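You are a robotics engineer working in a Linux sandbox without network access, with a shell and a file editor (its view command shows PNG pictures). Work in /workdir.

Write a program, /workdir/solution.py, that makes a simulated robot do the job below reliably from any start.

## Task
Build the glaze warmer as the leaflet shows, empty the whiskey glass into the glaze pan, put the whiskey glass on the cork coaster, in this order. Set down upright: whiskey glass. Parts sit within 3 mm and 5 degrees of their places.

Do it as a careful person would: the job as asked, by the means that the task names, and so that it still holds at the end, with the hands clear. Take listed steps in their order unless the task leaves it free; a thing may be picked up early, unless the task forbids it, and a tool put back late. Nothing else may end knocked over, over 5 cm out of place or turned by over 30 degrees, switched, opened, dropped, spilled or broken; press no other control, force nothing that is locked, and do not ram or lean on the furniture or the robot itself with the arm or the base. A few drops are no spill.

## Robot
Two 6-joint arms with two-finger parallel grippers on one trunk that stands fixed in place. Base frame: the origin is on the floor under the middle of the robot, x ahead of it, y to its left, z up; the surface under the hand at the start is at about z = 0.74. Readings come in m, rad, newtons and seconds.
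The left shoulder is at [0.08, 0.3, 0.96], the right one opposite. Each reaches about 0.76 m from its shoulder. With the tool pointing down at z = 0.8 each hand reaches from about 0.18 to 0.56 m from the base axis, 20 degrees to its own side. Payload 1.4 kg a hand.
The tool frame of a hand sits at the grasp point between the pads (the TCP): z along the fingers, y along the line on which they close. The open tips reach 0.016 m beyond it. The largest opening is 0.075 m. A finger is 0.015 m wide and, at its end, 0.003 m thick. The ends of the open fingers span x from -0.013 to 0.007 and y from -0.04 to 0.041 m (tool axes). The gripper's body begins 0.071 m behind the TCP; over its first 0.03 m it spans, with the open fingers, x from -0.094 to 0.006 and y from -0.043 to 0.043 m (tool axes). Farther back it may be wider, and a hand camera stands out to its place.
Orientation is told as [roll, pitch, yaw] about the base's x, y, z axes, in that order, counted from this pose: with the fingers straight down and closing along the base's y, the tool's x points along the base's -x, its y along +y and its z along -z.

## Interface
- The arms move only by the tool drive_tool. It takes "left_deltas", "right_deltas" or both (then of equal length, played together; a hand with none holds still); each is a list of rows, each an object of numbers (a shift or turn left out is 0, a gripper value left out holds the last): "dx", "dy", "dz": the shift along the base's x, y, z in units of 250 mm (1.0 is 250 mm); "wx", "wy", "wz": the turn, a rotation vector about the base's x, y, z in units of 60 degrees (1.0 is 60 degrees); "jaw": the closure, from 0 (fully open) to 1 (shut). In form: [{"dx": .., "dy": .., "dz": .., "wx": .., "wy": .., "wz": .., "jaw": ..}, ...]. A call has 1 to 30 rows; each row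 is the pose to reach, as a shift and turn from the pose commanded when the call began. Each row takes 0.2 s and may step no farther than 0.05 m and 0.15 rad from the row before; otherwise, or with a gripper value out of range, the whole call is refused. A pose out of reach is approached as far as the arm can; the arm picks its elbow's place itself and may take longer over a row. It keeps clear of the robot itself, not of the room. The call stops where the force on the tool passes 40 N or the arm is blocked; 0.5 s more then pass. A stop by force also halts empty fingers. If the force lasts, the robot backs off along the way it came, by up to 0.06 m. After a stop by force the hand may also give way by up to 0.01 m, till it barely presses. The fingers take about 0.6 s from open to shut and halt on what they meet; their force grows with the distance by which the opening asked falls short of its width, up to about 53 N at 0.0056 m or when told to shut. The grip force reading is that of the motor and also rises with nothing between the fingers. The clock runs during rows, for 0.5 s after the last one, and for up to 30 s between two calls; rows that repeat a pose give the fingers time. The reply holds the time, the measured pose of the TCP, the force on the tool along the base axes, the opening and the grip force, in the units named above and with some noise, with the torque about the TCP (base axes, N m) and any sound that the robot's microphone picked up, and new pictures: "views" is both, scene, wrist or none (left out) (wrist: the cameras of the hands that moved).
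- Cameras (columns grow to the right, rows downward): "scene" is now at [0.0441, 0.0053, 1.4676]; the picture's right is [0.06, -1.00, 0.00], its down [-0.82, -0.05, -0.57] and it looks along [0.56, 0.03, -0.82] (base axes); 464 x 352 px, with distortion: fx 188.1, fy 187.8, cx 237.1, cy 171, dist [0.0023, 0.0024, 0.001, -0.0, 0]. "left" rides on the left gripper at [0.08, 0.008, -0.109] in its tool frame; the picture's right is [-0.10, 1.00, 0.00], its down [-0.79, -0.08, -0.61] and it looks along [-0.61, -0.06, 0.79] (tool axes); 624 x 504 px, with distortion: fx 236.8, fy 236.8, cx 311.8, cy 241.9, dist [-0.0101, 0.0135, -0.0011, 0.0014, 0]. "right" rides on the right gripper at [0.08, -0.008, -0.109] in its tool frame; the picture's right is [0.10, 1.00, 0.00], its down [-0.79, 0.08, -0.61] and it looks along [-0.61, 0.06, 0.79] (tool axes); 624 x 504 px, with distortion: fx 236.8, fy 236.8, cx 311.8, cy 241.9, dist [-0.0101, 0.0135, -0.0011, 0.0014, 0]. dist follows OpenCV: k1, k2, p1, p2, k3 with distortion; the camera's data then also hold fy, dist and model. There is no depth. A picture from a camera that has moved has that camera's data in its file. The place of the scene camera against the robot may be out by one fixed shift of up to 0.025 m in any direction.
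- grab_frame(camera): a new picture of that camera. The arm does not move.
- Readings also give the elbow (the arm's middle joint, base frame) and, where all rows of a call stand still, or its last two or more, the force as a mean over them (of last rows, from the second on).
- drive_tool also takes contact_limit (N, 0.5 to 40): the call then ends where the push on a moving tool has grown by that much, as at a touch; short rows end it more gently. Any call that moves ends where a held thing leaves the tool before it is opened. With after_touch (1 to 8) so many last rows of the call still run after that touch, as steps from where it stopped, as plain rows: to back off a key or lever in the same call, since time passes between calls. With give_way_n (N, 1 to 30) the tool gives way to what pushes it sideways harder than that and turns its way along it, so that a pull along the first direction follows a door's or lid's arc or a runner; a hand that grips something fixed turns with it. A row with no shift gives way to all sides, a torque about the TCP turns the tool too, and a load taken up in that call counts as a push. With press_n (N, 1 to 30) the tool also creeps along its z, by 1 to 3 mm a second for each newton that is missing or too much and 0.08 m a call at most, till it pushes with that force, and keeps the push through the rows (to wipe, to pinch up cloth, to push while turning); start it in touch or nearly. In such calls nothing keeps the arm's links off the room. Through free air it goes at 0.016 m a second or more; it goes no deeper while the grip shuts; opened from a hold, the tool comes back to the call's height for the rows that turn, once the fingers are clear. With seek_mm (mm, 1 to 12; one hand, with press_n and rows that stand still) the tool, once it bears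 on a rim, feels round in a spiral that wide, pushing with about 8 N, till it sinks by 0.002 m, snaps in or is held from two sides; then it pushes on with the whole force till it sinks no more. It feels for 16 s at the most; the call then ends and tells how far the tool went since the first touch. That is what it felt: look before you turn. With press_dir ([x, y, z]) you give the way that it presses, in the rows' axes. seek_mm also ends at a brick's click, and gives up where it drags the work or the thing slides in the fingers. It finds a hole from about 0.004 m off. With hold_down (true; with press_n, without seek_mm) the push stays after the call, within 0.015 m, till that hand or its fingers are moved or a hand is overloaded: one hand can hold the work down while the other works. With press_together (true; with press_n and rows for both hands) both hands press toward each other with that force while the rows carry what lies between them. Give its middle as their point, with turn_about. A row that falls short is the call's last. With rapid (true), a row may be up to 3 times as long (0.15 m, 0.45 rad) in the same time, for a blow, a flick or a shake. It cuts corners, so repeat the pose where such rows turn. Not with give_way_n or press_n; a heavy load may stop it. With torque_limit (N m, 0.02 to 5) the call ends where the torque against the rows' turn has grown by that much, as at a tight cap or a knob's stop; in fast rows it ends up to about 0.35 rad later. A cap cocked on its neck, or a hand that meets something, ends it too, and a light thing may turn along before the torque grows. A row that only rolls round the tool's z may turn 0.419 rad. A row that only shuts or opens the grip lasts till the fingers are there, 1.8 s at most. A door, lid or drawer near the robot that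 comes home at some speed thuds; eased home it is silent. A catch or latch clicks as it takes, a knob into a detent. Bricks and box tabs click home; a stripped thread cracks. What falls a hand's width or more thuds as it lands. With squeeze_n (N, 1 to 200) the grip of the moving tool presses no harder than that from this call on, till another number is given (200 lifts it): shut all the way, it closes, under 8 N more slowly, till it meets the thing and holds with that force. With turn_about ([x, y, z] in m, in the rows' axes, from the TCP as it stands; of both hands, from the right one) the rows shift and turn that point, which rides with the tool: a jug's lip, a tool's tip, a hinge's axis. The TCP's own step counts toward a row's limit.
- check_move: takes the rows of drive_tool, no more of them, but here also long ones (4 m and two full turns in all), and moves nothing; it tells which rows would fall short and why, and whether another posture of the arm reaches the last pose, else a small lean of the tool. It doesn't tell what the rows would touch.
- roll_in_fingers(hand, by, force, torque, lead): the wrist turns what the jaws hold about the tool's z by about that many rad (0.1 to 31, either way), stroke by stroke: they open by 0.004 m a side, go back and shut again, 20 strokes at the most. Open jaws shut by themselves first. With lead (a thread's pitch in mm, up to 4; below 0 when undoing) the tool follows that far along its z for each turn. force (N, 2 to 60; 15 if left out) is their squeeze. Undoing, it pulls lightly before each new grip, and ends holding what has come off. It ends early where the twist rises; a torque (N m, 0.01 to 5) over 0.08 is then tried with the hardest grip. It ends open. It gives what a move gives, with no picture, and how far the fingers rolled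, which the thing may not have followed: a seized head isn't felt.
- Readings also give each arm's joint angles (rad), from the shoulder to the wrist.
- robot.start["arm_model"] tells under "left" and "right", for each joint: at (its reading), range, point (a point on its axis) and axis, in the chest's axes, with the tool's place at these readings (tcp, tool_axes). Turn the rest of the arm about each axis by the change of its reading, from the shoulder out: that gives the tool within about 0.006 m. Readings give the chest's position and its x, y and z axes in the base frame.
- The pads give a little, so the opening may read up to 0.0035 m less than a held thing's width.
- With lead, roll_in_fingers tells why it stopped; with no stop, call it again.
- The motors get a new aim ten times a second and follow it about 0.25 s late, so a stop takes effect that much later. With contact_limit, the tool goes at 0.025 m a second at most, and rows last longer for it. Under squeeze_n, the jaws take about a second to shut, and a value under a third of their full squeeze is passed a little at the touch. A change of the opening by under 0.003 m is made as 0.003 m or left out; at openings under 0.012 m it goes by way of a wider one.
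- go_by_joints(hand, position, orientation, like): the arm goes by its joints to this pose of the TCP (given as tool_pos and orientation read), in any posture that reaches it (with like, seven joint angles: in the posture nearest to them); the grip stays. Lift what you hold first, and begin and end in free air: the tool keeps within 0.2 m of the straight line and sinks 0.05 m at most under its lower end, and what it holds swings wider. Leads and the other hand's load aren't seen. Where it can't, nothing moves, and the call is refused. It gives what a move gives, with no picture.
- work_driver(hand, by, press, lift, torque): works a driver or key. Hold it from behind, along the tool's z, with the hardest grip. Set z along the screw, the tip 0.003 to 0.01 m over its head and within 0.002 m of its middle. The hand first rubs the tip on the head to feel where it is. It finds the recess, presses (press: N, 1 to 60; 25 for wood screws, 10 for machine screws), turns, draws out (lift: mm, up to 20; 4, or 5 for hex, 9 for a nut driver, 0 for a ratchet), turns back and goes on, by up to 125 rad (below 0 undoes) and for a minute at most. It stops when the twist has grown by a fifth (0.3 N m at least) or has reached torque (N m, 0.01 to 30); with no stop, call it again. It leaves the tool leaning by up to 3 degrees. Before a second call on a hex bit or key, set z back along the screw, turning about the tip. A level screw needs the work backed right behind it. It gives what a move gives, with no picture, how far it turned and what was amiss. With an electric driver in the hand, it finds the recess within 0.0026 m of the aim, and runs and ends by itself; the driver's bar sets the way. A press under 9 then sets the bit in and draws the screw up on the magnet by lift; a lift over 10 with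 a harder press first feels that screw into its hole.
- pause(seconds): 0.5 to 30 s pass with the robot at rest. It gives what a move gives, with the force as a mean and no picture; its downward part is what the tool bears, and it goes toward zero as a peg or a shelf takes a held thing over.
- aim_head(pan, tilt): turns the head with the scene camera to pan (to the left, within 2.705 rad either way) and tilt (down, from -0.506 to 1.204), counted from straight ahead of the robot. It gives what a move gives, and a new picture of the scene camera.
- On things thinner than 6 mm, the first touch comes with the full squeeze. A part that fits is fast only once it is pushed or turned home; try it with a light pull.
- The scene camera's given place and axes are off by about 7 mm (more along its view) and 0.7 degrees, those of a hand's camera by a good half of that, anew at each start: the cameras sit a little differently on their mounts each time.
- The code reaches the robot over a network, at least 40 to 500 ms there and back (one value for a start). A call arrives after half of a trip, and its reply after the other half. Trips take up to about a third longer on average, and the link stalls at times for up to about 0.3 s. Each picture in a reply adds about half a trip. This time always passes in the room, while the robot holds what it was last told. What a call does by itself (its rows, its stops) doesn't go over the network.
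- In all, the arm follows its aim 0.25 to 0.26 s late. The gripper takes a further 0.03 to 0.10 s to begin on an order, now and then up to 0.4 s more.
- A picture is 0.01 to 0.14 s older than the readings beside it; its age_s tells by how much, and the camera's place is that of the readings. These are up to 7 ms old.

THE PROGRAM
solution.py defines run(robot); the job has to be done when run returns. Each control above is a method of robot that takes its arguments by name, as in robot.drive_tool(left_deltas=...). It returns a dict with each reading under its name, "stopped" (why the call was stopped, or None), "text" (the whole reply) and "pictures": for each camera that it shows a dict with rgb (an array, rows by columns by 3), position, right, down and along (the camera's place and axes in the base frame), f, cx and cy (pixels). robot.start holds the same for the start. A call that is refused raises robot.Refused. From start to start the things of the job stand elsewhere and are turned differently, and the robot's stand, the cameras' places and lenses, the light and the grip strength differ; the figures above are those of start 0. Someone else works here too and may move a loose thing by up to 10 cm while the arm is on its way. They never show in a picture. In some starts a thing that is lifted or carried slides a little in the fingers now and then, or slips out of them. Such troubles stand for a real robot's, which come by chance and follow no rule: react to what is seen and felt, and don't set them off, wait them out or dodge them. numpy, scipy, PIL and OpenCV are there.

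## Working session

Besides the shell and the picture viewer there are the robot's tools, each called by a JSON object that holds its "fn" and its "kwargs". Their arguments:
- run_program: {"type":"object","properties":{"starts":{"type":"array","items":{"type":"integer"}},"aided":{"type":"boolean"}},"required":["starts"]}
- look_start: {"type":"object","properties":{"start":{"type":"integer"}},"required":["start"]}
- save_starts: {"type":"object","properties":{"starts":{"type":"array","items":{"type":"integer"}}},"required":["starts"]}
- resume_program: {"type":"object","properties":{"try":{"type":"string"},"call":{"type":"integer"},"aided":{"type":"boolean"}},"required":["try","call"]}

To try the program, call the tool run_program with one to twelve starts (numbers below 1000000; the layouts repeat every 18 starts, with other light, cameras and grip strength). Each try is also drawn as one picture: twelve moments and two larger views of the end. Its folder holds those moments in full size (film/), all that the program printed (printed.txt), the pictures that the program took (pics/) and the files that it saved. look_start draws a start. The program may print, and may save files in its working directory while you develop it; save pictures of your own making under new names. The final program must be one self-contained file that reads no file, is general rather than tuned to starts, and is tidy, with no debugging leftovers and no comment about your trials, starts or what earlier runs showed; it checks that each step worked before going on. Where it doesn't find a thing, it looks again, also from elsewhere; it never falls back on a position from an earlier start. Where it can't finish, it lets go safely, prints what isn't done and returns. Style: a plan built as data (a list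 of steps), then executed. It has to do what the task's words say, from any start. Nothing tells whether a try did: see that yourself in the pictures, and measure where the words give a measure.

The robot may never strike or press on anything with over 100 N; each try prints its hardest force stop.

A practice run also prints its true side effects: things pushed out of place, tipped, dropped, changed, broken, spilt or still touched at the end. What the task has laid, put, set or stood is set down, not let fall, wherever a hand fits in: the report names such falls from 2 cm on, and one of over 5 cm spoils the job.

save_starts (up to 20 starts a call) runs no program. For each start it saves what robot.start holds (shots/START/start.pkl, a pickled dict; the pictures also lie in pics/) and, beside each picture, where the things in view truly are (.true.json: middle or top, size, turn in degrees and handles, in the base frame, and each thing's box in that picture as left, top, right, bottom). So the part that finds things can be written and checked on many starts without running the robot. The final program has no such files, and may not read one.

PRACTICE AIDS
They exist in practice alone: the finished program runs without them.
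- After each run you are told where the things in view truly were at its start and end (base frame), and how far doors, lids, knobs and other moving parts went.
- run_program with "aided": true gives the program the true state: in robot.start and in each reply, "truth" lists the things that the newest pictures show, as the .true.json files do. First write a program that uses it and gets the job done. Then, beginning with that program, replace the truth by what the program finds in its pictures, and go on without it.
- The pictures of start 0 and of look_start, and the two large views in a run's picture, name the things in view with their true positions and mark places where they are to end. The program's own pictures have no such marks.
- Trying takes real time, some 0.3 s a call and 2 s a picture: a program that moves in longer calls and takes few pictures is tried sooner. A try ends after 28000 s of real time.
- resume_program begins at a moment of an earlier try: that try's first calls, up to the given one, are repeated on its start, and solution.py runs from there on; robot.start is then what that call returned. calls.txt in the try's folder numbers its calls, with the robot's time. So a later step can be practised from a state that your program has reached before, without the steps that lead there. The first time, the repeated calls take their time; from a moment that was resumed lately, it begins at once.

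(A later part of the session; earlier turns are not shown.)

```bash
cd /workdir; ls; wc -l src/*.py; ls dev; ls -d runs/* 2>/dev/null | tail -12
```

```text
__pycache__
build.sh
dev
pics
runs
shots
solution.py
src
start0
v
  129 src/10_geometry.py
  362 src/20_shapes.py
  253 src/30_vision.py
  123 src/40_kinematics.py
  239 src/50_arm.py
  214 src/60_bench.py
  167 src/70_looking.py
  196 src/75_grips.py
  313 src/80_handling.py
   57 src/90_plan.py
 2053 total
b1.py
b10.py
b2.py
b3.py
b4.py
b5.py
b6.py
b7.py
b8.py
b9.py
bundle.py
crop.py
e1.py
e2.py
e3.py
ed.py
ev.py
f1.py
f2.py
f3.py
fake.py
faults.py
full.py
g1.py
g2.py
g3.py
g4.py
h1.py
inject.py
j1.py
k1.py
k2.py
lay.py
lib0.py
mont.py
p1.py
p2.py
p3.py
pour0.py
q1.py
q10.py
q11.py
q12.py
q13.py
q2.py
q3.py
q4.py
q5.py
q6.py
q7.py
q8.py
q9.py
rec.py
runs
s1.py
s2.py
s3.py
s4.py
s5.py
shapes_p.py
show.py
src_v0
src_v1
src_v2
src_v3
src_v4
src_v5
stat.py
t.py
v
vis0.py
w1.py
w2.py
x1.py
x2.py
x3.py
x4.py
x5.py
x6.py
z.py
runs/018_start78
runs/018_start79
runs/018_start80
runs/018_start84
runs/019_start72
runs/019_start73
runs/019_start75
runs/019_start76
runs/019_start77
runs/019_start78
runs/019_start80
runs/019_start83
```

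```bash
cd /workdir; cat src/90_plan.py; cat src/80_handling.py
```

```text
# ------------------------------------------------------------------------------------------- plan

def place_on(support, at, turns, depth=0.0, tolerance=0.003):
    return Place(support, spun(pose(at), turns), depth, tolerance)


Step = namedtuple("Step", "text action thing place needed", defaults=(None, True))
ANY_TURN = range(0, 360, 10)
PLATE_Z = BASE_HEIGHT + FRAME_HEIGHT
ON_COASTER = place_on("coaster", UP * COASTER_HEIGHT, ANY_TURN, tolerance=0.008)

PLAN = [
    Step("put the fuel can into the recess of the base", Handler.put, "can",
         place_on("base", UP * (BASE_HEIGHT - RECESS_DEPTH), ANY_TURN, RECESS_DEPTH)),
    Step("stand a side frame in the left holes", Handler.put, "far frame",
         Place("base", FRAME_SLOTS[0] @ FLIPS, PEG_LENGTH, 0.003)),
    Step("stand a side frame in the right holes", Handler.put, "near frame",
         Place("base", FRAME_SLOTS[1] @ FLIPS, PEG_LENGTH, 0.003)),
    Step("lay the top plate on the frames' pegs", Handler.put, "plate",
         place_on("base", UP * PLATE_Z, (0, 180), PEG_LENGTH)),
    Step("set the pan between the plate's pins, handle to the near left", Handler.put, "pan",
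         place_on("base", UP * (PLATE_Z + PLATE_THICKNESS), [135], PEG_LENGTH, 0.0021)),
    Step("see that the coaster lies level", Handler.level, "coaster", needed=False),
    Step("empty the whiskey glass into the pan", Handler.empty, "glass", ON_COASTER),
    Step("set the whiskey glass on the coaster", Handler.put, "glass", ON_COASTER),
]
ATTEMPTS = 6


def carry_out(handler, step):
    """Tries a step until it has worked; tells whether it did."""
    for _ in range(ATTEMPTS):
        try:
            handler.recover()
            step.action(handler, handler.bench[step.thing], step.place)
            return True
        except Trouble as trouble:
            print(f"Trouble trying to {step.text}: {trouble}")
    return False


def run(robot):
    handler, steps = Handler(robot), list(PLAN)
    try:
        handler.get_ready()
    except Trouble as trouble:
        print("Cannot begin:", trouble)
    else:
        while steps and (carry_out(handler, steps[0]) or not steps[0].needed):
            steps.pop(0)
        for arm in handler.arms:
            try:
                handler.withdraw(arm)
            except Trouble as trouble:
                print(f"Trouble clearing the {arm.name} hand: {trouble}")
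    for step in steps:
        print("Not done:", step.text)
# --------------------------------------------------------------------------------------- handling

# Where a thing may go: poses on a support, how deep it goes in there, and how far off it may end.
Place = namedtuple("Place", "support poses depth tolerance")
PRESS = 1.5

# How widely a part that will not go in is tried beside where the cameras put its place.
FEELING = [0.001, 0.001, 0, 0, 0, 1.2 * DEG]


def shows_liquid(shot, glass):
    """Whether the lower part of a glass looks more amber than what lies to both sides of it."""
    across = unit(np.cross(UP, glass.position - shot.eye))

    def blueness(*offsets):
        aside, z = combinations(offsets, (0.010, 0.013, 0.016))
        colours = shot.colours(shot.project(carry(glass.pose, times(z, UP)) + times(aside, across))[None])[0]
        return np.median((colours[:, 2] + 5) / (colours[:, 0] + 5))

    beside = min(blueness(-0.036, -0.033, -0.030), blueness(0.030, 0.033, 0.036), 0.8)
    return blueness(*np.linspace(-0.016, 0.016, 9)) < 0.72 * beside


class Handler(Lookout):
    """Picks things up, sets them down and pours."""

    def __init__(self, robot):
        super().__init__(robot)
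        self.chance = np.random.default_rng(0)

    def goals(self, place):
        return self.bench[place.support].pose @ place.poses

    def spot(self, where, depth=0.0):
        return Place("board", (inverse(self.bench["board"].pose) @ where)[None], depth, 0.003 if depth else 0.008)

    def measure(self, arm, shots):
        """Looks how the load sits in the fingers, where it may have slid; the hand's own shot comes first."""
        thing, scenery, tries = arm.load, self.bench.scenery, []
        if not arm.has_grip:
            raise Trouble(f"the {thing.name} is not properly in the fingers")
        for doubt in (1, 4):
            slide = np.array([[2 * doubt, 1, 2 * doubt], [0.8 * doubt ** 0.5, 2 * doubt, 0.8 * doubt ** 0.5]])
            prior = spread_about(arm.tool, thing.pose, slide[0] / 1000, slide[1] * DEG)
            fit = fit_edges(thing, shots, [thing], scenery, prior)
            tries.append((fit.share - 0.02 * doubt, fit, thing.pose))
            arm.place_load()
            if fit.share > 0.7 or fit.in_view < 25:
                break
        _, fit, where = max(tries, key=lambda t: t[0])
        if fit.share < 0.4 and fit.in_view >= 25:
            raise Trouble(f"the {thing.name} does not show in the fingers")
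        thing.pose = where
        if shots[-1].sure and not shots[0].sure:
            fit = fit_edges(thing, shots[1:], [thing], scenery, spread(0.0015, 0.3 * DEG))
            where = thing.pose if fit.holds() else where
        arm.hold(thing, inverse(where) @ arm.tool)

    def close_in(self, thing, plan, back=above, **doubts):
        """Brings the fingers to a thing after a last look at it; gives the tool's pose there."""
        arm, opening = plan.arm, plan.grips.opening
        arm.set_fingers(opening)
        self.travel(arm, back(thing.pose @ plan.grip))
        arm.settle(back(thing.pose @ plan.grip), 0.02)
        shot = self.look(arm)
        self.roll_call([shot])
        if self.bench.follow(thing, [shot], **doubts).fails():
            if not self.holder(thing):
                thing.lose()
            raise Trouble(f"the {thing.name} is no longer in place")
        target = thing.pose @ plan.grip
        if arm.gaps(target[None], opening, [self.other(arm).body]).min() < 0:
            raise Trouble(f"the other hand is in the way at the {thing.name}")
        arm.follow([target], GENTLE)
        arm.settle(target, 0.002)
        return target

    def pick_up(self, thing, plan):
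        arm, grips = plan.arm, plan.grips
        self.look_round(arm, thing)
        target = self.close_in(thing, plan)
        if grips.sink:
            arm.ease(shifted(target, -UP * grips.sink), PRESS)
        arm.grasp(grips)
        self.bench.mounted.pop(thing, None)
        thing.last_pose = thing.pose
        arm.hold(thing, inverse(thing.pose) @ arm.tool if grips.sink else plan.grip)
        if not arm.has_grip:
            raise Trouble(f"the fingers have missed the {thing.name}")
        arm.ease(target, -WEIGHTS[thing.name], wiggle=0)
        arm.follow([above(target)], GENTLE)

    def take_over(self, thing, plan):
        """Has the other hand hold a thing out, and takes it from there."""
        giver, arm = plan.giving.arm, plan.arm
        self.take(thing, plan.giving)
        self.park(arm)
        self.travel(giver, giver.tool_for(plan.meeting))
        self.measure(giver, [self.look(giver)])
        self.close_in(thing, plan, behind, shift=0.005, rise=0.005, tilt=2 * DEG)
        arm.grasp(plan.grips)
        if not arm.has_grip:
            self.release(arm, behind)
            raise Trouble(f"the {arm.name} hand has missed the {thing.name}")
        arm.hold(thing, plan.grip)
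        self.release(giver, behind)

    def take(self, thing, plan):
        """Gets a thing into the planned grip, unless it is there already."""
        if plan.arm.load is not thing:
            (self.take_over if plan.giving else self.pick_up)(thing, plan)
            self.measure(plan.arm, [self.look(plan.arm)])

    def inspect(self, arm, watched):
        """Looks at the load and round it, with both cameras if the other one watches."""
        shots = [self.look(arm)] + ([self.look(self.other(arm))] if watched else [])
        self.measure(arm, shots)
        self.roll_call(shots)

    def seat(self, arm, place, number):
        """Steers the load into its place, until that bears it; tells whether the other hand watches."""
        thing, depth, close = arm.load, place.depth, 0.42 * place.tolerance
        push, down = WEIGHTS[thing.name] + PRESS, place.tolerance + 0.001

        def raised(height, feeler=np.zeros(6)):
            return arm.tool_for(shifted(nudged(self.goals(place)[number], feeler), UP * height))

        def offset():
            return thing.position - origin(self.goals(place)[number])

        self.park(self.other(arm))
        self.travel(arm, above(raised(0)))
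        arm.settle(above(raised(0)), 0.02)
        watched = self.watch(arm, self.goals(place)[number])
        self.inspect(arm, watched)
        for feeler in self.chance.normal(0, FEELING, (4, 6)) * [[0], [0], [1], [1]]:
            arm.settle(raised(depth + 0.007), 0.002)
            self.inspect(arm, watched)
            if norm(offset()[:2] - feeler[:2]) > close:
                arm.settle(raised(depth + 0.006, feeler), close)
            arm.ease(raised(max(depth - 0.006, 0), feeler))
            if depth == 0 or offset()[2] < depth - 0.001:
                arm.ease(raised(-0.001), push)
                self.inspect(arm, watched)
                for _ in range(3):
                    if offset()[2] < down and norm(offset()[:2]) > close:
                        arm.ease(shifted(arm.aimed_at, -0.7 * offset() * [1, 1, 0]))
                if offset()[2] < down and norm(offset()[:2]) < place.tolerance:
                    return watched
                arm.ease(raised(0), -push)
            arm.rise(depth + 0.007 - offset()[2])
        raise Trouble(f"the {thing.name} does not go into its place")

    def release(self, arm, back=above):
        arm.hold(None)
        arm.set_fingers(max(arm.grips.opening, arm.opening))
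        arm.aim = arm.reading
        arm.follow([back(arm.tool)], GENTLE)

    def deliver(self, thing, place, plan):
        """Takes a thing to a place, lets go and looks whether it sits there."""
        arm = plan.arm
        self.take(thing, plan)
        watched = self.seat(arm, place, plan.goal)
        self.release(arm)
        shots = [self.look(self.other(arm))] if watched else []
        while len(shots) < 2:
            shots.append(self.view(arm, thing.top[None] + UP * 0.002, earlier=shots)[0])
        goal = self.goals(place)[plan.goal]
        fit = self.bench.refit(thing, [shot for shot in shots if shot.sure] or shots, 0.002, 0.002, DEG)
        error = twist_between(goal, thing.pose)
        if fit.fails(0.4):
            thing.lose()
            raise Trouble(f"the {thing.name} does not show in its place")
        if norm(error[:2]) > place.tolerance or error[2] > place.tolerance + 0.0005 or norm(error[3:]) > 3 * DEG:
            raise Trouble(f"the {thing.name} sits off its place")
        if place.depth:
            thing.pose = goal

    def detours(self, thing, planner):
        """Ways to set the thing itself, or one that is in its way, down elsewhere so that a plan comes about."""
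        bench = self.bench
        movers = [thing] + [other for other in self.loose if other is not thing and not self.holder(thing)
                            and other.name in ("can", "pan", "glass")
                            and planner([obstacle for obstacle in bench.obstacles if obstacle is not other])]
        for mover in movers:
            stand_in, spots = Thing(mover.name, mover.shape), bench.free_spots(mover)
            for stand_in.pose in spots[::1 + len(spots) // 50]:
                first = plan_transfer(self.arms, bench.obstacles, mover, stand_in.pose[None])
                onward = first and planner([stand_in if other is mover else other for other in bench.obstacles],
                                           stand_in if mover is thing else thing)
                if onward:
                    yield first.cost + onward.cost, mover, self.spot(stand_in.pose), first

    def plan(self, thing, place, surcharge=None):
        """How to take a thing to a place; makes room or changes the grip first where it has to."""
        def planner(obstacles, subject=thing):
            direct = plan_transfer(self.arms, obstacles, subject, self.goals(place), surcharge)
            if direct or thing.name in VESSELS:
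                return direct
            return plan_handover(self.arms, obstacles, subject, self.goals(place), self.chance)

        plan = planner(self.bench.obstacles)
        if plan is None:
            detours = list(itertools.islice(self.detours(thing, planner), 6))
            if detours:
                self.deliver(*min(detours, key=lambda detour: detour[0])[1:])
                plan = planner(self.bench.obstacles)
        if plan is None:
            raise Trouble(f"no hand can take the {thing.name} where it has to go")
        return plan

    def put(self, thing, place):
        self.deliver(thing, place, self.plan(thing, place))
        self.bench.mount(thing, self.bench[place.support])

    def empty(self, glass, place):
        """Empties the glass into the pan, in a grip that also suits the place where it goes next."""
        pan = self.bench["pan"]

        def pour(arm, grip):
            return plan_pour(arm, self.bench.obstacles, glass, pan, grip)

        def pouring_costs(arm, grips):
            _, first, back = np.unique(np.round(grips[:, 2, 2], 3), True, True)
            return np.array([pour(arm, grip)[0] for grip in grips[first]])[back]

        plan = self.plan(glass, place, pouring_costs)
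        arm = plan.arm
        self.take(glass, plan)
        self.park(self.other(arm))
        for _ in range(3):
            grip = inverse(arm.load_in_tool)
            cost, path = pour(arm, grip)
            if cost == np.inf:
                raise Trouble("the glass cannot be tipped as it is held")
            self.travel(arm, path[0])
            arm.settle(path[0], 0.005, wiggle=0)
            shot = self.look(arm)
            self.measure(arm, [shot])
            if effort(twist_between(pose(), arm.load_in_tool @ grip) * [1, 1, 1, 0.3, 0.3, 0.3]) < 0.005:
                break
        rim = Thing("pan", bowl_shape(), pan.pose)
        if self.bench.refit(rim, [shot], 0.003, 0.003).fails():
            raise Trouble("the pan does not show under the glass")
        arm.follow(path[:3], STEADY)
        arm.follow(path[3:], POURING)
        arm.send([arm.aim] * 12)
        arm.follow(path[::-1], STEADY)
        shot = self.look(arm)
        self.measure(arm, [shot])
        if shows_liquid(shot, glass):
            raise Trouble("the glass does not look empty")

    def level(self, coaster, _):
        """Nudges a coaster that hangs over the board's edge onto the board, for a glass to stand upright on it."""
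        def overhang():
            out, beyond = self.bench.nearest_edge(coaster.position)
            return out, (beyond + 0.02) * (-0.008 < beyond < 0.025)

        out, push = overhang()
        if not push:
            return
        heading, lean = combinations(np.arange(0, 360, 15) * DEG, np.array([0, 10, 20]) * DEG)
        beside = np.r_[coaster.position[:2], TABLE_Z + 0.004] + out * (FEET["coaster"] + 0.015)
        nudges = Grips(inverse(coaster.pose) @ on_tiptoe(beside, heading, lean), lean, 0.0, 0.0)
        ends, plans = np.array([coaster.pose, shifted(coaster.pose, -out * (push + 0.012))]), []
        for arm in self.arms:
            costs = grip_costs(arm, nudges, ends, self.bench.obstacles, coaster).sum(0)
            plans.append(Transfer(costs.min(), arm, nudges, nudges.poses[costs.argmin()]))
        plan = cheapest(plans)
        if plan is None:
            raise Trouble("no hand can get at the coaster")
        self.look_round(plan.arm, coaster)
        end = shifted(self.close_in(coaster, plan), -out * (push + 0.012))
        plan.arm.follow([end], GENTLE / 2)
        plan.arm.follow([shifted(end, out * 0.01), above(shifted(end, out * 0.01))], GENTLE)
        plan.arm.set_fingers(WIDEST)
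        coaster.lose()
        self.find_lost()
        if overhang()[1]:
            raise Trouble("the coaster still hangs over the edge")

    def recover(self):
        """Gets the hands clear after a trouble, and finds what is lost."""
        for arm in self.arms:
            arm.aim = arm.reading
            if arm.load and not arm.has_grip:
                arm.load.lose()
                self.release(arm)
            elif arm.tool[2, 3] < BOARD_Z + 0.11:
                arm.follow([above(arm.tool)], GENTLE)
        self.find_lost()

    def put_back(self, arm):
        """Lets go of a load where it was taken or, failing that, on whatever lies under it."""
        thing = arm.load
        try:
            self.seat(arm, self.spot(thing.last_pose, PEG_LENGTH if "frame" in thing.name else 0), 0)
        except Trouble:
            with suppress(Trouble):
                arm.follow([shifted(arm.tool, UP * (TABLE_Z - thing.position[2]))], GENTLE, contact_limit=8)
        self.release(arm)

    def withdraw(self, arm):
        """Frees a hand and takes it out of the way."""
        if arm.load and arm.has_grip:
            self.put_back(arm)
        elif arm.load:
            self.release(arm)
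        self.park(arm)
```

```bash
cd /workdir; cat src/70_looking.py; cat src/75_grips.py
```

```text
# ---------------------------------------------------------------------------------------- looking

class Lookout:
    """Moves the arms through free air and finds things with their cameras."""

    def __init__(self, robot):
        self.robot = robot
        self.bench = Bench()
        self.arms = [Arm(robot, "right"), Arm(robot, "left")]
        self.watched_from = defaultdict(list)

    def other(self, arm):
        return self.arms[arm is self.arms[0]]

    def holder(self, thing):
        return next((arm for arm in self.arms if arm.load is thing), None)

    @property
    def loose(self):
        return [thing for thing in self.bench.scenery
                if thing.name not in FIXED and thing not in self.bench.mounted and not self.holder(thing)]

    def in_the_way(self, arm):
        """What a travelling arm keeps clear of, with the room that a loose thing may take up anywhere."""
        return self.bench.obstacles + [self.bench.headroom, self.other(arm).body]

    def travel(self, arm, target):
        path = arm.route(arm.tool, target, self.in_the_way(arm), arm.opening)
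        if path is None:
            raise Trouble(f"the {arm.name} hand has no clear way")
        arm.follow(path[1:], STEADY if arm.load else BRISK)

    def park(self, arm):
        """Takes an empty hand out of the way."""
        aside = pose((0.27, arm.side * 0.54, 0.97), tool_axes(arm.side * 40 * DEG, 20 * DEG))
        if not arm.load and norm(origin(aside) - origin(arm.tool)) > 0.05:
            self.travel(arm, aside)

    def look(self, arm):
        """A picture of a hand's camera, placed by the board and by the base unless that has shifted."""
        shot, base = arm.shoot(), self.bench["base"]
        shot.in_front = [self.other(arm).body]
        fixed = [self.bench[name] for name in FIXED]
        if base.pose is not None:
            arm.calibrate(shot, fixed + [base], self.bench.scenery)
        if not shot.sure:
            arm.calibrate(shot, fixed, self.bench.scenery)
        return shot

    def sight(self, arm, tools, points, subject=None):
        """How well the camera would see each point from each tool pose (0 to 1)."""
        pixels = arm.lens.project(carry(inverse(tools), points))
        eyes = np.repeat(origin(tools @ arm.lens.pose), len(points), axis=0)
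        points, seen = np.tile(points, (len(tools), 1)), arm.lens.shows(pixels).ravel()
        for thing in self.bench.scenery + [self.other(arm).body]:
            if thing is not subject and thing.name not in (*FIXED, "base"):
                back = inverse(thing.pose)
                seen &= ~thing.shape.hides(carry(back, points), carry(back, eyes), 0)
        steepness = np.clip(unit(eyes - points)[:, 2] / 0.6, 0, 1)
        return (seen * steepness * np.clip(0.28 / norm(eyes - points), 0, 1)).reshape(len(tools), -1)

    def viewpoints(self, arm, middle, leans, distances):
        """Tool poses within reach, and clear of everything, whose camera faces a point."""
        heading, lean, slant, distance = combinations(
            np.arange(-105, 106, 15) * DEG, np.array(leans) * DEG, np.array([5, 18, 30]) * DEG, distances)
        R = tool_axes(heading, lean)
        line_of_sight = np.einsum("nij,nj->ni", R, np.c_[-np.sin(slant), 0 * slant, np.cos(slant)])
        tools = pose(middle - times(distance, line_of_sight) - R @ origin(arm.lens.pose), R)
        tools = tools[arm.slack(tools) > 0.12]
        if len(tools):
            gaps = arm.gaps(tools, arm.opening, self.in_the_way(arm)).min(2)
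            tools = tools[(gaps.min(1) > 0.02) & (gaps[:, -1] > 0.06)]
        return tools

    def sight_of_base(self, arm, tools):
        place = self.bench["board"].pose @ KIT["base"]
        return self.sight(arm, tools, carry(place, self.bench["base"].shape.edges[::12, AT])).mean(1)

    def staleness(self, arm, tools, earlier):
        """How much the view from each tool pose would repeat that of earlier eyes."""
        return sum(np.exp(-(norm(origin(tools @ arm.lens.pose) - eye) / 0.1) ** 2) for eye in earlier)

    def view(self, arm, points, worth=1.0, earlier=()):
        """Goes where the points and the base show best, away from earlier shots, and looks."""
        self.park(self.other(arm))
        worth = np.ones(len(points)) * worth + 1e-6
        tools = self.viewpoints(arm, np.average(points, 0, worth), (0, 15, 30), (0.22, 0.27, 0.33, 0.42))
        if not len(tools):
            raise Trouble(f"the {arm.name} hand has no place to look from")
        sight = self.sight(arm, tools, points)
        merit = np.average(sight, 1, worth) + 0.4 * self.sight_of_base(arm, tools)
        merit -= 0.1 * effort(twist_between(arm.tool, tools))
        merit -= 0.3 * self.staleness(arm, tools, [shot.eye for shot in earlier])
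        self.travel(arm, tools[merit.argmax()])
        return self.look(arm), sight[merit.argmax()]

    def watch(self, arm, goal):
        """Brings the other hand's camera to a new place with a side view of the arm's load and its goal, if it can."""
        watcher, load = self.other(arm), arm.load
        tools = self.viewpoints(watcher, origin(goal) + UP * 0.03, (0, 15, 30, 45), (0.22, 0.27, 0.33))
        if not len(tools):
            return False
        lines = unit(load.position - origin(tools @ watcher.lens.pose))
        own_line = unit((load.position - origin(arm.tool @ arm.lens.pose)) * [1, 1, 0])
        outline = carry(np.array([load.pose, goal]), load.shape.edges[::8, AT]).reshape(-1, 3)
        merit = 1.5 * self.sight(watcher, tools, outline, load).mean(1) + self.sight_of_base(watcher, tools)
        merit += np.abs(np.cross(lines, own_line)[:, 2]) - 0.5 * self.staleness(watcher, tools, self.watched_from[load])
        self.watched_from[load].append(origin(tools[merit.argmax()] @ watcher.lens.pose))
        self.travel(watcher, tools[merit.argmax()])
        return True

    def roll_call(self, shots):
        """Makes sure that the loose things which should show in the shots are where they were."""
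        shots, gone = [shot for shot in shots if shot.sure], []
        for thing in self.loose if shots else ():
            if self.bench.follow(thing, shots, 0.002).fails():
                thing.lose()
                gone.append(thing.name)
        if gone:
            raise Trouble("no longer in place: " + ", ".join(gone))

    def look_round(self, arm, thing):
        """Checks on all loose things, and most of all on one, from well above."""
        points = np.array([each.top + UP * 0.002 for each in [thing] + self.loose])
        self.roll_call([self.view(arm, points)[0]])

    def get_ready(self):
        """Finds the board with the kit and lifts both hands clear of it."""
        found = self.bench.find_kit(Shot(self.robot.start["pictures"]["scene"]))
        for pan, tilt in ((0, 0.95), (0.3, 0.9), (-0.3, 0.9)):
            if not found:
                found = self.bench.find_kit(Shot(self.robot.aim_head(pan=pan, tilt=tilt)["pictures"]["scene"]))
        if not found:
            raise Trouble("the board with the kit is not in sight")
        for arm in self.arms:
            arm.rise(0.04, BRISK)

    def sweep(self, arms, points):
        """Pictures of the given arms, one each, that between them cover the points."""
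        worth, shots = np.ones(len(points)), []
        for arm in arms:
            own_side = np.exp(arm.side * (points[:, 1] - points[:, 1].mean()) / 0.3)
            shot, sight = self.view(arm, points, worth * own_side, shots)
            shots.append(shot)
            worth *= 1 - 0.8 * sight * shot.sure
        return [shot for shot in shots if shot.sure]

    def find_lost(self):
        """Looks for each lost thing round its last place, then all over the board and the table near it."""
        bench, free = self.bench, [arm for arm in self.arms[::-1] if not arm.load]
        for thing in bench.lost:
            if thing.last_pose is not None:
                middle = np.r_[origin(thing.last_pose)[:2], BOARD_Z]
                arm = min(free, key=lambda a: norm(a.chain.shoulder - middle))
                shots = self.sweep([arm] * 2, grid(middle + UP * 0.03, 0.1, 0.1, 0.04))
                if shots:
                    bench.search(thing, shots, middle, (0.13, 0.13))
        middle, shots = carry(bench["board"].pose, (-0.03, 0.03, 0)), []
        for arms in ([free[0]] * 3 + [free[-1]] * 2, [free[-1], free[0], free[0]]):
            if bench.lost:
                shots += self.sweep(arms, grid(middle + UP * 0.03, 0.2, 0.32, 0.04))
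                for thing in bench.lost if shots else ():
                    bench.search(thing, shots, middle, (0.24, 0.36))
        if bench.lost:
            raise Trouble("not found: " + ", ".join(thing.name for thing in bench.lost))


# ------------------------------------------------------------------------------------------ grips

# Tool poses in a thing's own frame that hold it alike, each with a cost; the opening to come with and
# the one to expect, the squeeze, how much lower the hand goes so that its tips feel the ground, and
# the thing's axes along which the hand can come and go.
Grips = namedtuple("Grips", "poses costs opening width squeeze sink way_out", defaults=(200, 0.0, UP))
FINGERTIP = np.array([0.003, 0, 0.015])


def on_tiptoe(point, heading, lean):
    """Tool poses that have the fingertips at a point."""
    return pose(point, tool_axes(heading, lean)) @ pose(-FINGERTIP)


def can_grips():
    """Across its barrel, from any side."""
    heading, lean = combinations(np.arange(0, 360, 10) * DEG, np.r_[10:51:5, 60:370:15] * DEG)
    poses = pose(times(0.020 + 0.011 * np.clip(2 * np.cos(lean), -1, 1), UP), tool_axes(heading, lean))
    return [Grips(poses, np.minimum(4 * (lean - 0.55) ** 2, 4), WIDEST, 0.055, 40, way_out=np.ones(3))]


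def frame_grips():
    """By the faces of a bar, in its middle if there is room; lying down, by the edges of a bar or post."""
    def on_all_sides(poses, costs):
        return (FLIPS[:, None] @ poses).reshape(-1, 4, 4), np.tile(costs, len(FLIPS))

    lean, ahead = combinations(np.arange(0, 66, 5) * DEG, (-0.012, 0, 0.012, 0.022))
    faces = on_all_sides(pose(times(ahead, X_AXIS) + UP * 0.051, tool_axes(0, lean)),
                         (lean - 0.5) ** 2 + 30 * np.abs(ahead))
    spots = [(x, side * 0.0235, 0) for x in (-0.018, 0, 0.018) for side in (1, -1)]
    spots += [(side * 0.045, 0, np.pi / 2) for side in (1, -1)]
    x, y, heading, lean = np.array([(*spot, lean * DEG) for spot in spots for lean in range(-10, 61, 10)]).T
    edges = on_all_sides(inverse(LYING) @ on_tiptoe(np.c_[x, y, 0 * x + 0.001], heading, lean), 4 + lean ** 2)
    return [Grips(*faces, 0.030, 0.008), Grips(*edges, 0.036, 0.0165, sink=0.004, way_out=Y_AXIS)]


def plate_grips():
    """Between its big hole and one edge; with the very tips if it lies flat on something."""
    side, way, lean = combinations(np.arange(4) * np.pi / 2, (1, -1), np.arange(0, 51, 5) * DEG)
    deep = upright(yaw=side) @ pose((0.0542, 0, 0.004), tool_axes(way * np.pi / 2, lean))
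    shallow = upright(yaw=side) @ on_tiptoe((0.0542, 0, 0.005), way * np.pi / 2, lean)
    return [Grips(deep, (lean - 0.5) ** 2, 0.060, 0.037), Grips(shallow, 5 + lean, 0.060, 0.037, sink=0.004)]


def pan_grips():
    """By the rim: held by its round handle, the pan would swivel down."""
    side, way, lean = combinations(np.arange(30, 331, 10) * DEG, (1, -1), np.arange(0, 56, 5) * DEG)
    poses = upright(yaw=side) @ pose((0.060, 0, 0.062), tool_axes(way * np.pi / 2, lean))
    return [Grips(poses, (lean - 0.5) ** 2, 0.030, 0.005)]


def glass_grips():
    heading, lean = combinations(np.arange(0, 360, 10) * DEG, np.arange(50, 71, 4) * DEG)
    return [Grips(pose(UP * 0.056, tool_axes(heading, lean)), 0 * lean, WIDEST, 0.052, 35)]


GRIPS = {"can": can_grips(), "near frame": frame_grips(), "far frame": frame_grips(), "plate": plate_grips(),
         "pan": pan_grips(), "glass": glass_grips()}
WEIGHTS = {"can": 1.1, "near frame": 3.0, "far frame": 3.0, "plate": 5.0, "pan": 3.8, "glass": 2.0}


def above(tools):
    """Where the hand waits before it comes down between its fingers' faces, and goes when it leaves."""
    closing = tools[..., :3, 1]
    way = unit(UP - times(np.clip(closing[..., 2], -0.7, 0.7), closing))
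    return shifted(tools, way * np.maximum(0.05, BOARD_Z + 0.12 - tools[..., 2:3, 3]))


def behind(tools):
    """The same for a hand that meets the other one in the air."""
    return tools @ pose(-0.055 * UP)


def awkwardness(arm, tools, opening, obstacles, gripped=None, back=above):
    """How badly each tool pose, with the way to it, suits the arm: infinite where it is not possible."""
    _, first, again = np.unique(np.round(tools.reshape(-1, 16), 4) + 0.0, True, True, axis=0)
    tools = tools[first]
    slack = np.minimum(arm.slack(tools), arm.slack(back(tools)))
    cost, fine = np.full(len(tools), np.inf), slack > 0.05
    if fine.any():
        gaps = np.minimum(*(arm.gaps(T, opening, obstacles, gripped) for T in (tools[fine], back(tools[fine]))))
        crowding = shortfall(slack[fine], 0.3) + shortfall(gaps, np.array([0.025, 0.01])).sum((1, 2))
        cost[fine] = np.where(gaps.min((1, 2)) > 0.001, 3 * crowding, np.inf)
    return cost[again.ravel()]


def grip_costs(arm, grips, poses, obstacles, gripped=None):
    """The cost of each grip (columns) on a thing that rests at each of the poses (rows)."""
    upwards = poses[:, 2, :3] @ unit(-grips.poses[:, :3, 2] * grips.way_out).T > 0.5
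    costs = np.full(upwards.shape, np.inf)
    if upwards.any():
        costs[upwards] = awkwardness(arm, (poses[:, None] @ grips.poses)[upwards], grips.opening, obstacles, gripped)
    return costs + grips.costs


def possible(grips, costs):
    return grips._replace(poses=grips.poses[costs < np.inf], costs=costs[costs < np.inf])


def ways_to_hold(arms, obstacles, thing):
    """Arms and grips that can take a thing. A held thing keeps its grip."""
    for arm in arms:
        if arm.load is thing:
            return [(arm, arm.grips._replace(poses=inverse(arm.load_in_tool)[None], costs=np.zeros(1)))]
    ways = [(arm, possible(grips, grip_costs(arm, grips, thing.pose[None], obstacles, thing)[0]))
            for arm, grips in itertools.product(arms, GRIPS[thing.name])]
    return [(arm, grips) for arm, grips in ways if len(grips.poses)]


# An arm takes a thing in a grip to a goal (by its number), maybe from another transfer at a meeting pose.
Transfer = namedtuple("Transfer", "cost arm grips grip goal giving meeting", defaults=(None, None, None))


def cheapest(plans):
    return min((plan for plan in plans if plan.cost < np.inf), key=lambda plan: plan.cost, default=None)


def plan_transfer(arms, obstacles, thing, goals, surcharge=None):
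    """The least awkward arm, grip and goal for a thing, or None."""
    others, plans = [other for other in obstacles if other is not thing], []
    for arm, grips in ways_to_hold(arms, obstacles, thing):
        costs = grip_costs(arm, grips, goals, others) + 0.1 * norm(twist_between(thing.pose, goals)[:, 3:])[:, None]
        costs += surcharge(arm, grips.poses) if surcharge else 0
        goal, grip = np.unravel_index(costs.argmin(), costs.shape)
        plans.append(Transfer(costs.min(), arm, grips, grips.poses[grip], goal))
    return cheapest(plans)


def gaps_between_hands(first, second):
    """How far apart two hands stay on one thing, for each grip of the first (rows) and of the second."""
    a, b = (np.vstack([*hand_balls(grips.opening), hand_balls(grips.width)[0]]) for grips in (first, second))
    centres = carry(inverse(first.poses)[:, None] @ second.poses, b[:, :3])
    return np.array([(Balls(a).distance(row) - b[:, 3]).min(1) for row in centres])


def plan_handover(arms, obstacles, thing, goals, chance):
    """A transfer in which one hand picks the thing up and the other takes it over in the air, or None."""
    def a_few(grips):
        order = np.argsort(grips.costs + chance.uniform(0, 1.5, len(grips.costs)))[:30]
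        return grips._replace(poses=grips.poses[order], costs=grips.costs[order])

    def meeting_costs(arm, grips):
        tools = (meetings[:, None] @ grips.poses).reshape(-1, 4, 4)
        costs = awkwardness(arm, tools, grips.opening, others, back=behind) + 0.3 * np.maximum(tools[:, 2, 2] + 1, 1)
        return costs.reshape(len(meetings), -1) + grips.costs

    others, plans = [other for other in obstacles if other is not thing], []
    meetings = pose(chance.uniform((0.3, -0.1, 0.93), (0.44, 0.1, 1.03), (1000, 3)),
                    Rotation.from_quat(chance.normal(size=(1000, 4))).as_matrix())
    for giver, first in ways_to_hold(arms, obstacles, thing):
        taker, first, second = arms[giver is arms[0]], a_few(first), GRIPS[thing.name][0]
        second = a_few(possible(second, grip_costs(taker, second, goals, others).min(0)))
        if not len(second.poses):
            continue
        gaps = gaps_between_hands(first, second)
        costs = (meeting_costs(giver, first)[:, :, None] + meeting_costs(taker, second)[:, None]
                 + np.where(gaps > 0.007, 3 * shortfall(gaps, 0.025), np.inf))
        for m, i, j in zip(*np.unravel_index(np.argsort(costs, axis=None)[:40], costs.shape)):
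            body = giver.body_at(meetings[m] @ first.poses[i], first.width)
            if taker.gaps((meetings[m] @ second.poses[j])[None], second.opening, [body])[0, 0, 0] > 0.02:
                goal = grip_costs(taker, second, goals, others)[:, j].argmin()
                giving = Transfer(first.costs[i], giver, first, first.poses[i])
                plans.append(Transfer(costs[m, i, j] + 3, taker, second, second.poses[j], goal, giving, meetings[m]))
                break
    return cheapest(plans)


def pouring_poses(pan):
    """Ways of tipping a glass with its lip over the pan: for each, the glass's poses from upright to past level.

    The lip comes down as the glass clears the rim, and goes up a little at the end, when the hand dips.
    """
    way, drift, spin = (values[:, None] * DEG for values in combinations(
        range(0, 360, 10), (-30, 0, 30), (-70, -60, -50, -40, 40, 50, 60, 70)))
    share, inset = np.linspace(0, 1, 15), 0.035
    tilt, out = 110 * DEG * share, turn(times(way + drift * share, UP))
    foot_room = np.minimum(GLASS_HEIGHT * np.cos(tilt), inset / np.tan(tilt + 1e-6))
    height = PAN_HEIGHT + 0.018 + np.maximum(foot_room, -0.05 * np.cos(tilt))
    lip = origin(pan) - (PAN_RADIUS - inset) * out[..., 0] + times(height, UP)
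    return (pose(lip, out @ turn(times(tilt, Y_AXIS))) @ pose((-GLASS_RADIUS, 0, -GLASS_HEIGHT))
            @ upright(yaw=spin * (1 - 0.25 * share)))


def plan_pour(arm, obstacles, glass, pan, grip):
    """The cost of the least awkward way to empty a glass that is held so, and the tool's path."""
    paths = pouring_poses(pan.pose) @ upright(yaw=-heading_of(grip)) @ grip
    slack = arm.slack(paths[:, ::2]).min(1)
    roomiest = np.argsort(-slack)[:80]
    paths, slack = paths[roomiest], slack[roomiest]
    gaps = arm.gaps(paths[:, ::2].reshape(-1, 4, 4), 2 * GLASS_RADIUS, obstacles, glass, inverse(grip))
    gaps = gaps.reshape(len(paths), -1, len(obstacles), 2).min(1)
    costs = 3 * (shortfall(slack, 0.3) + shortfall(gaps, np.array([0.03, 0.02])).sum((1, 2)))
    costs[(slack < 0.03) | (gaps.min((1, 2)) < 0.005)] = np.inf
    return costs.min(), paths[costs.argmin()]
```

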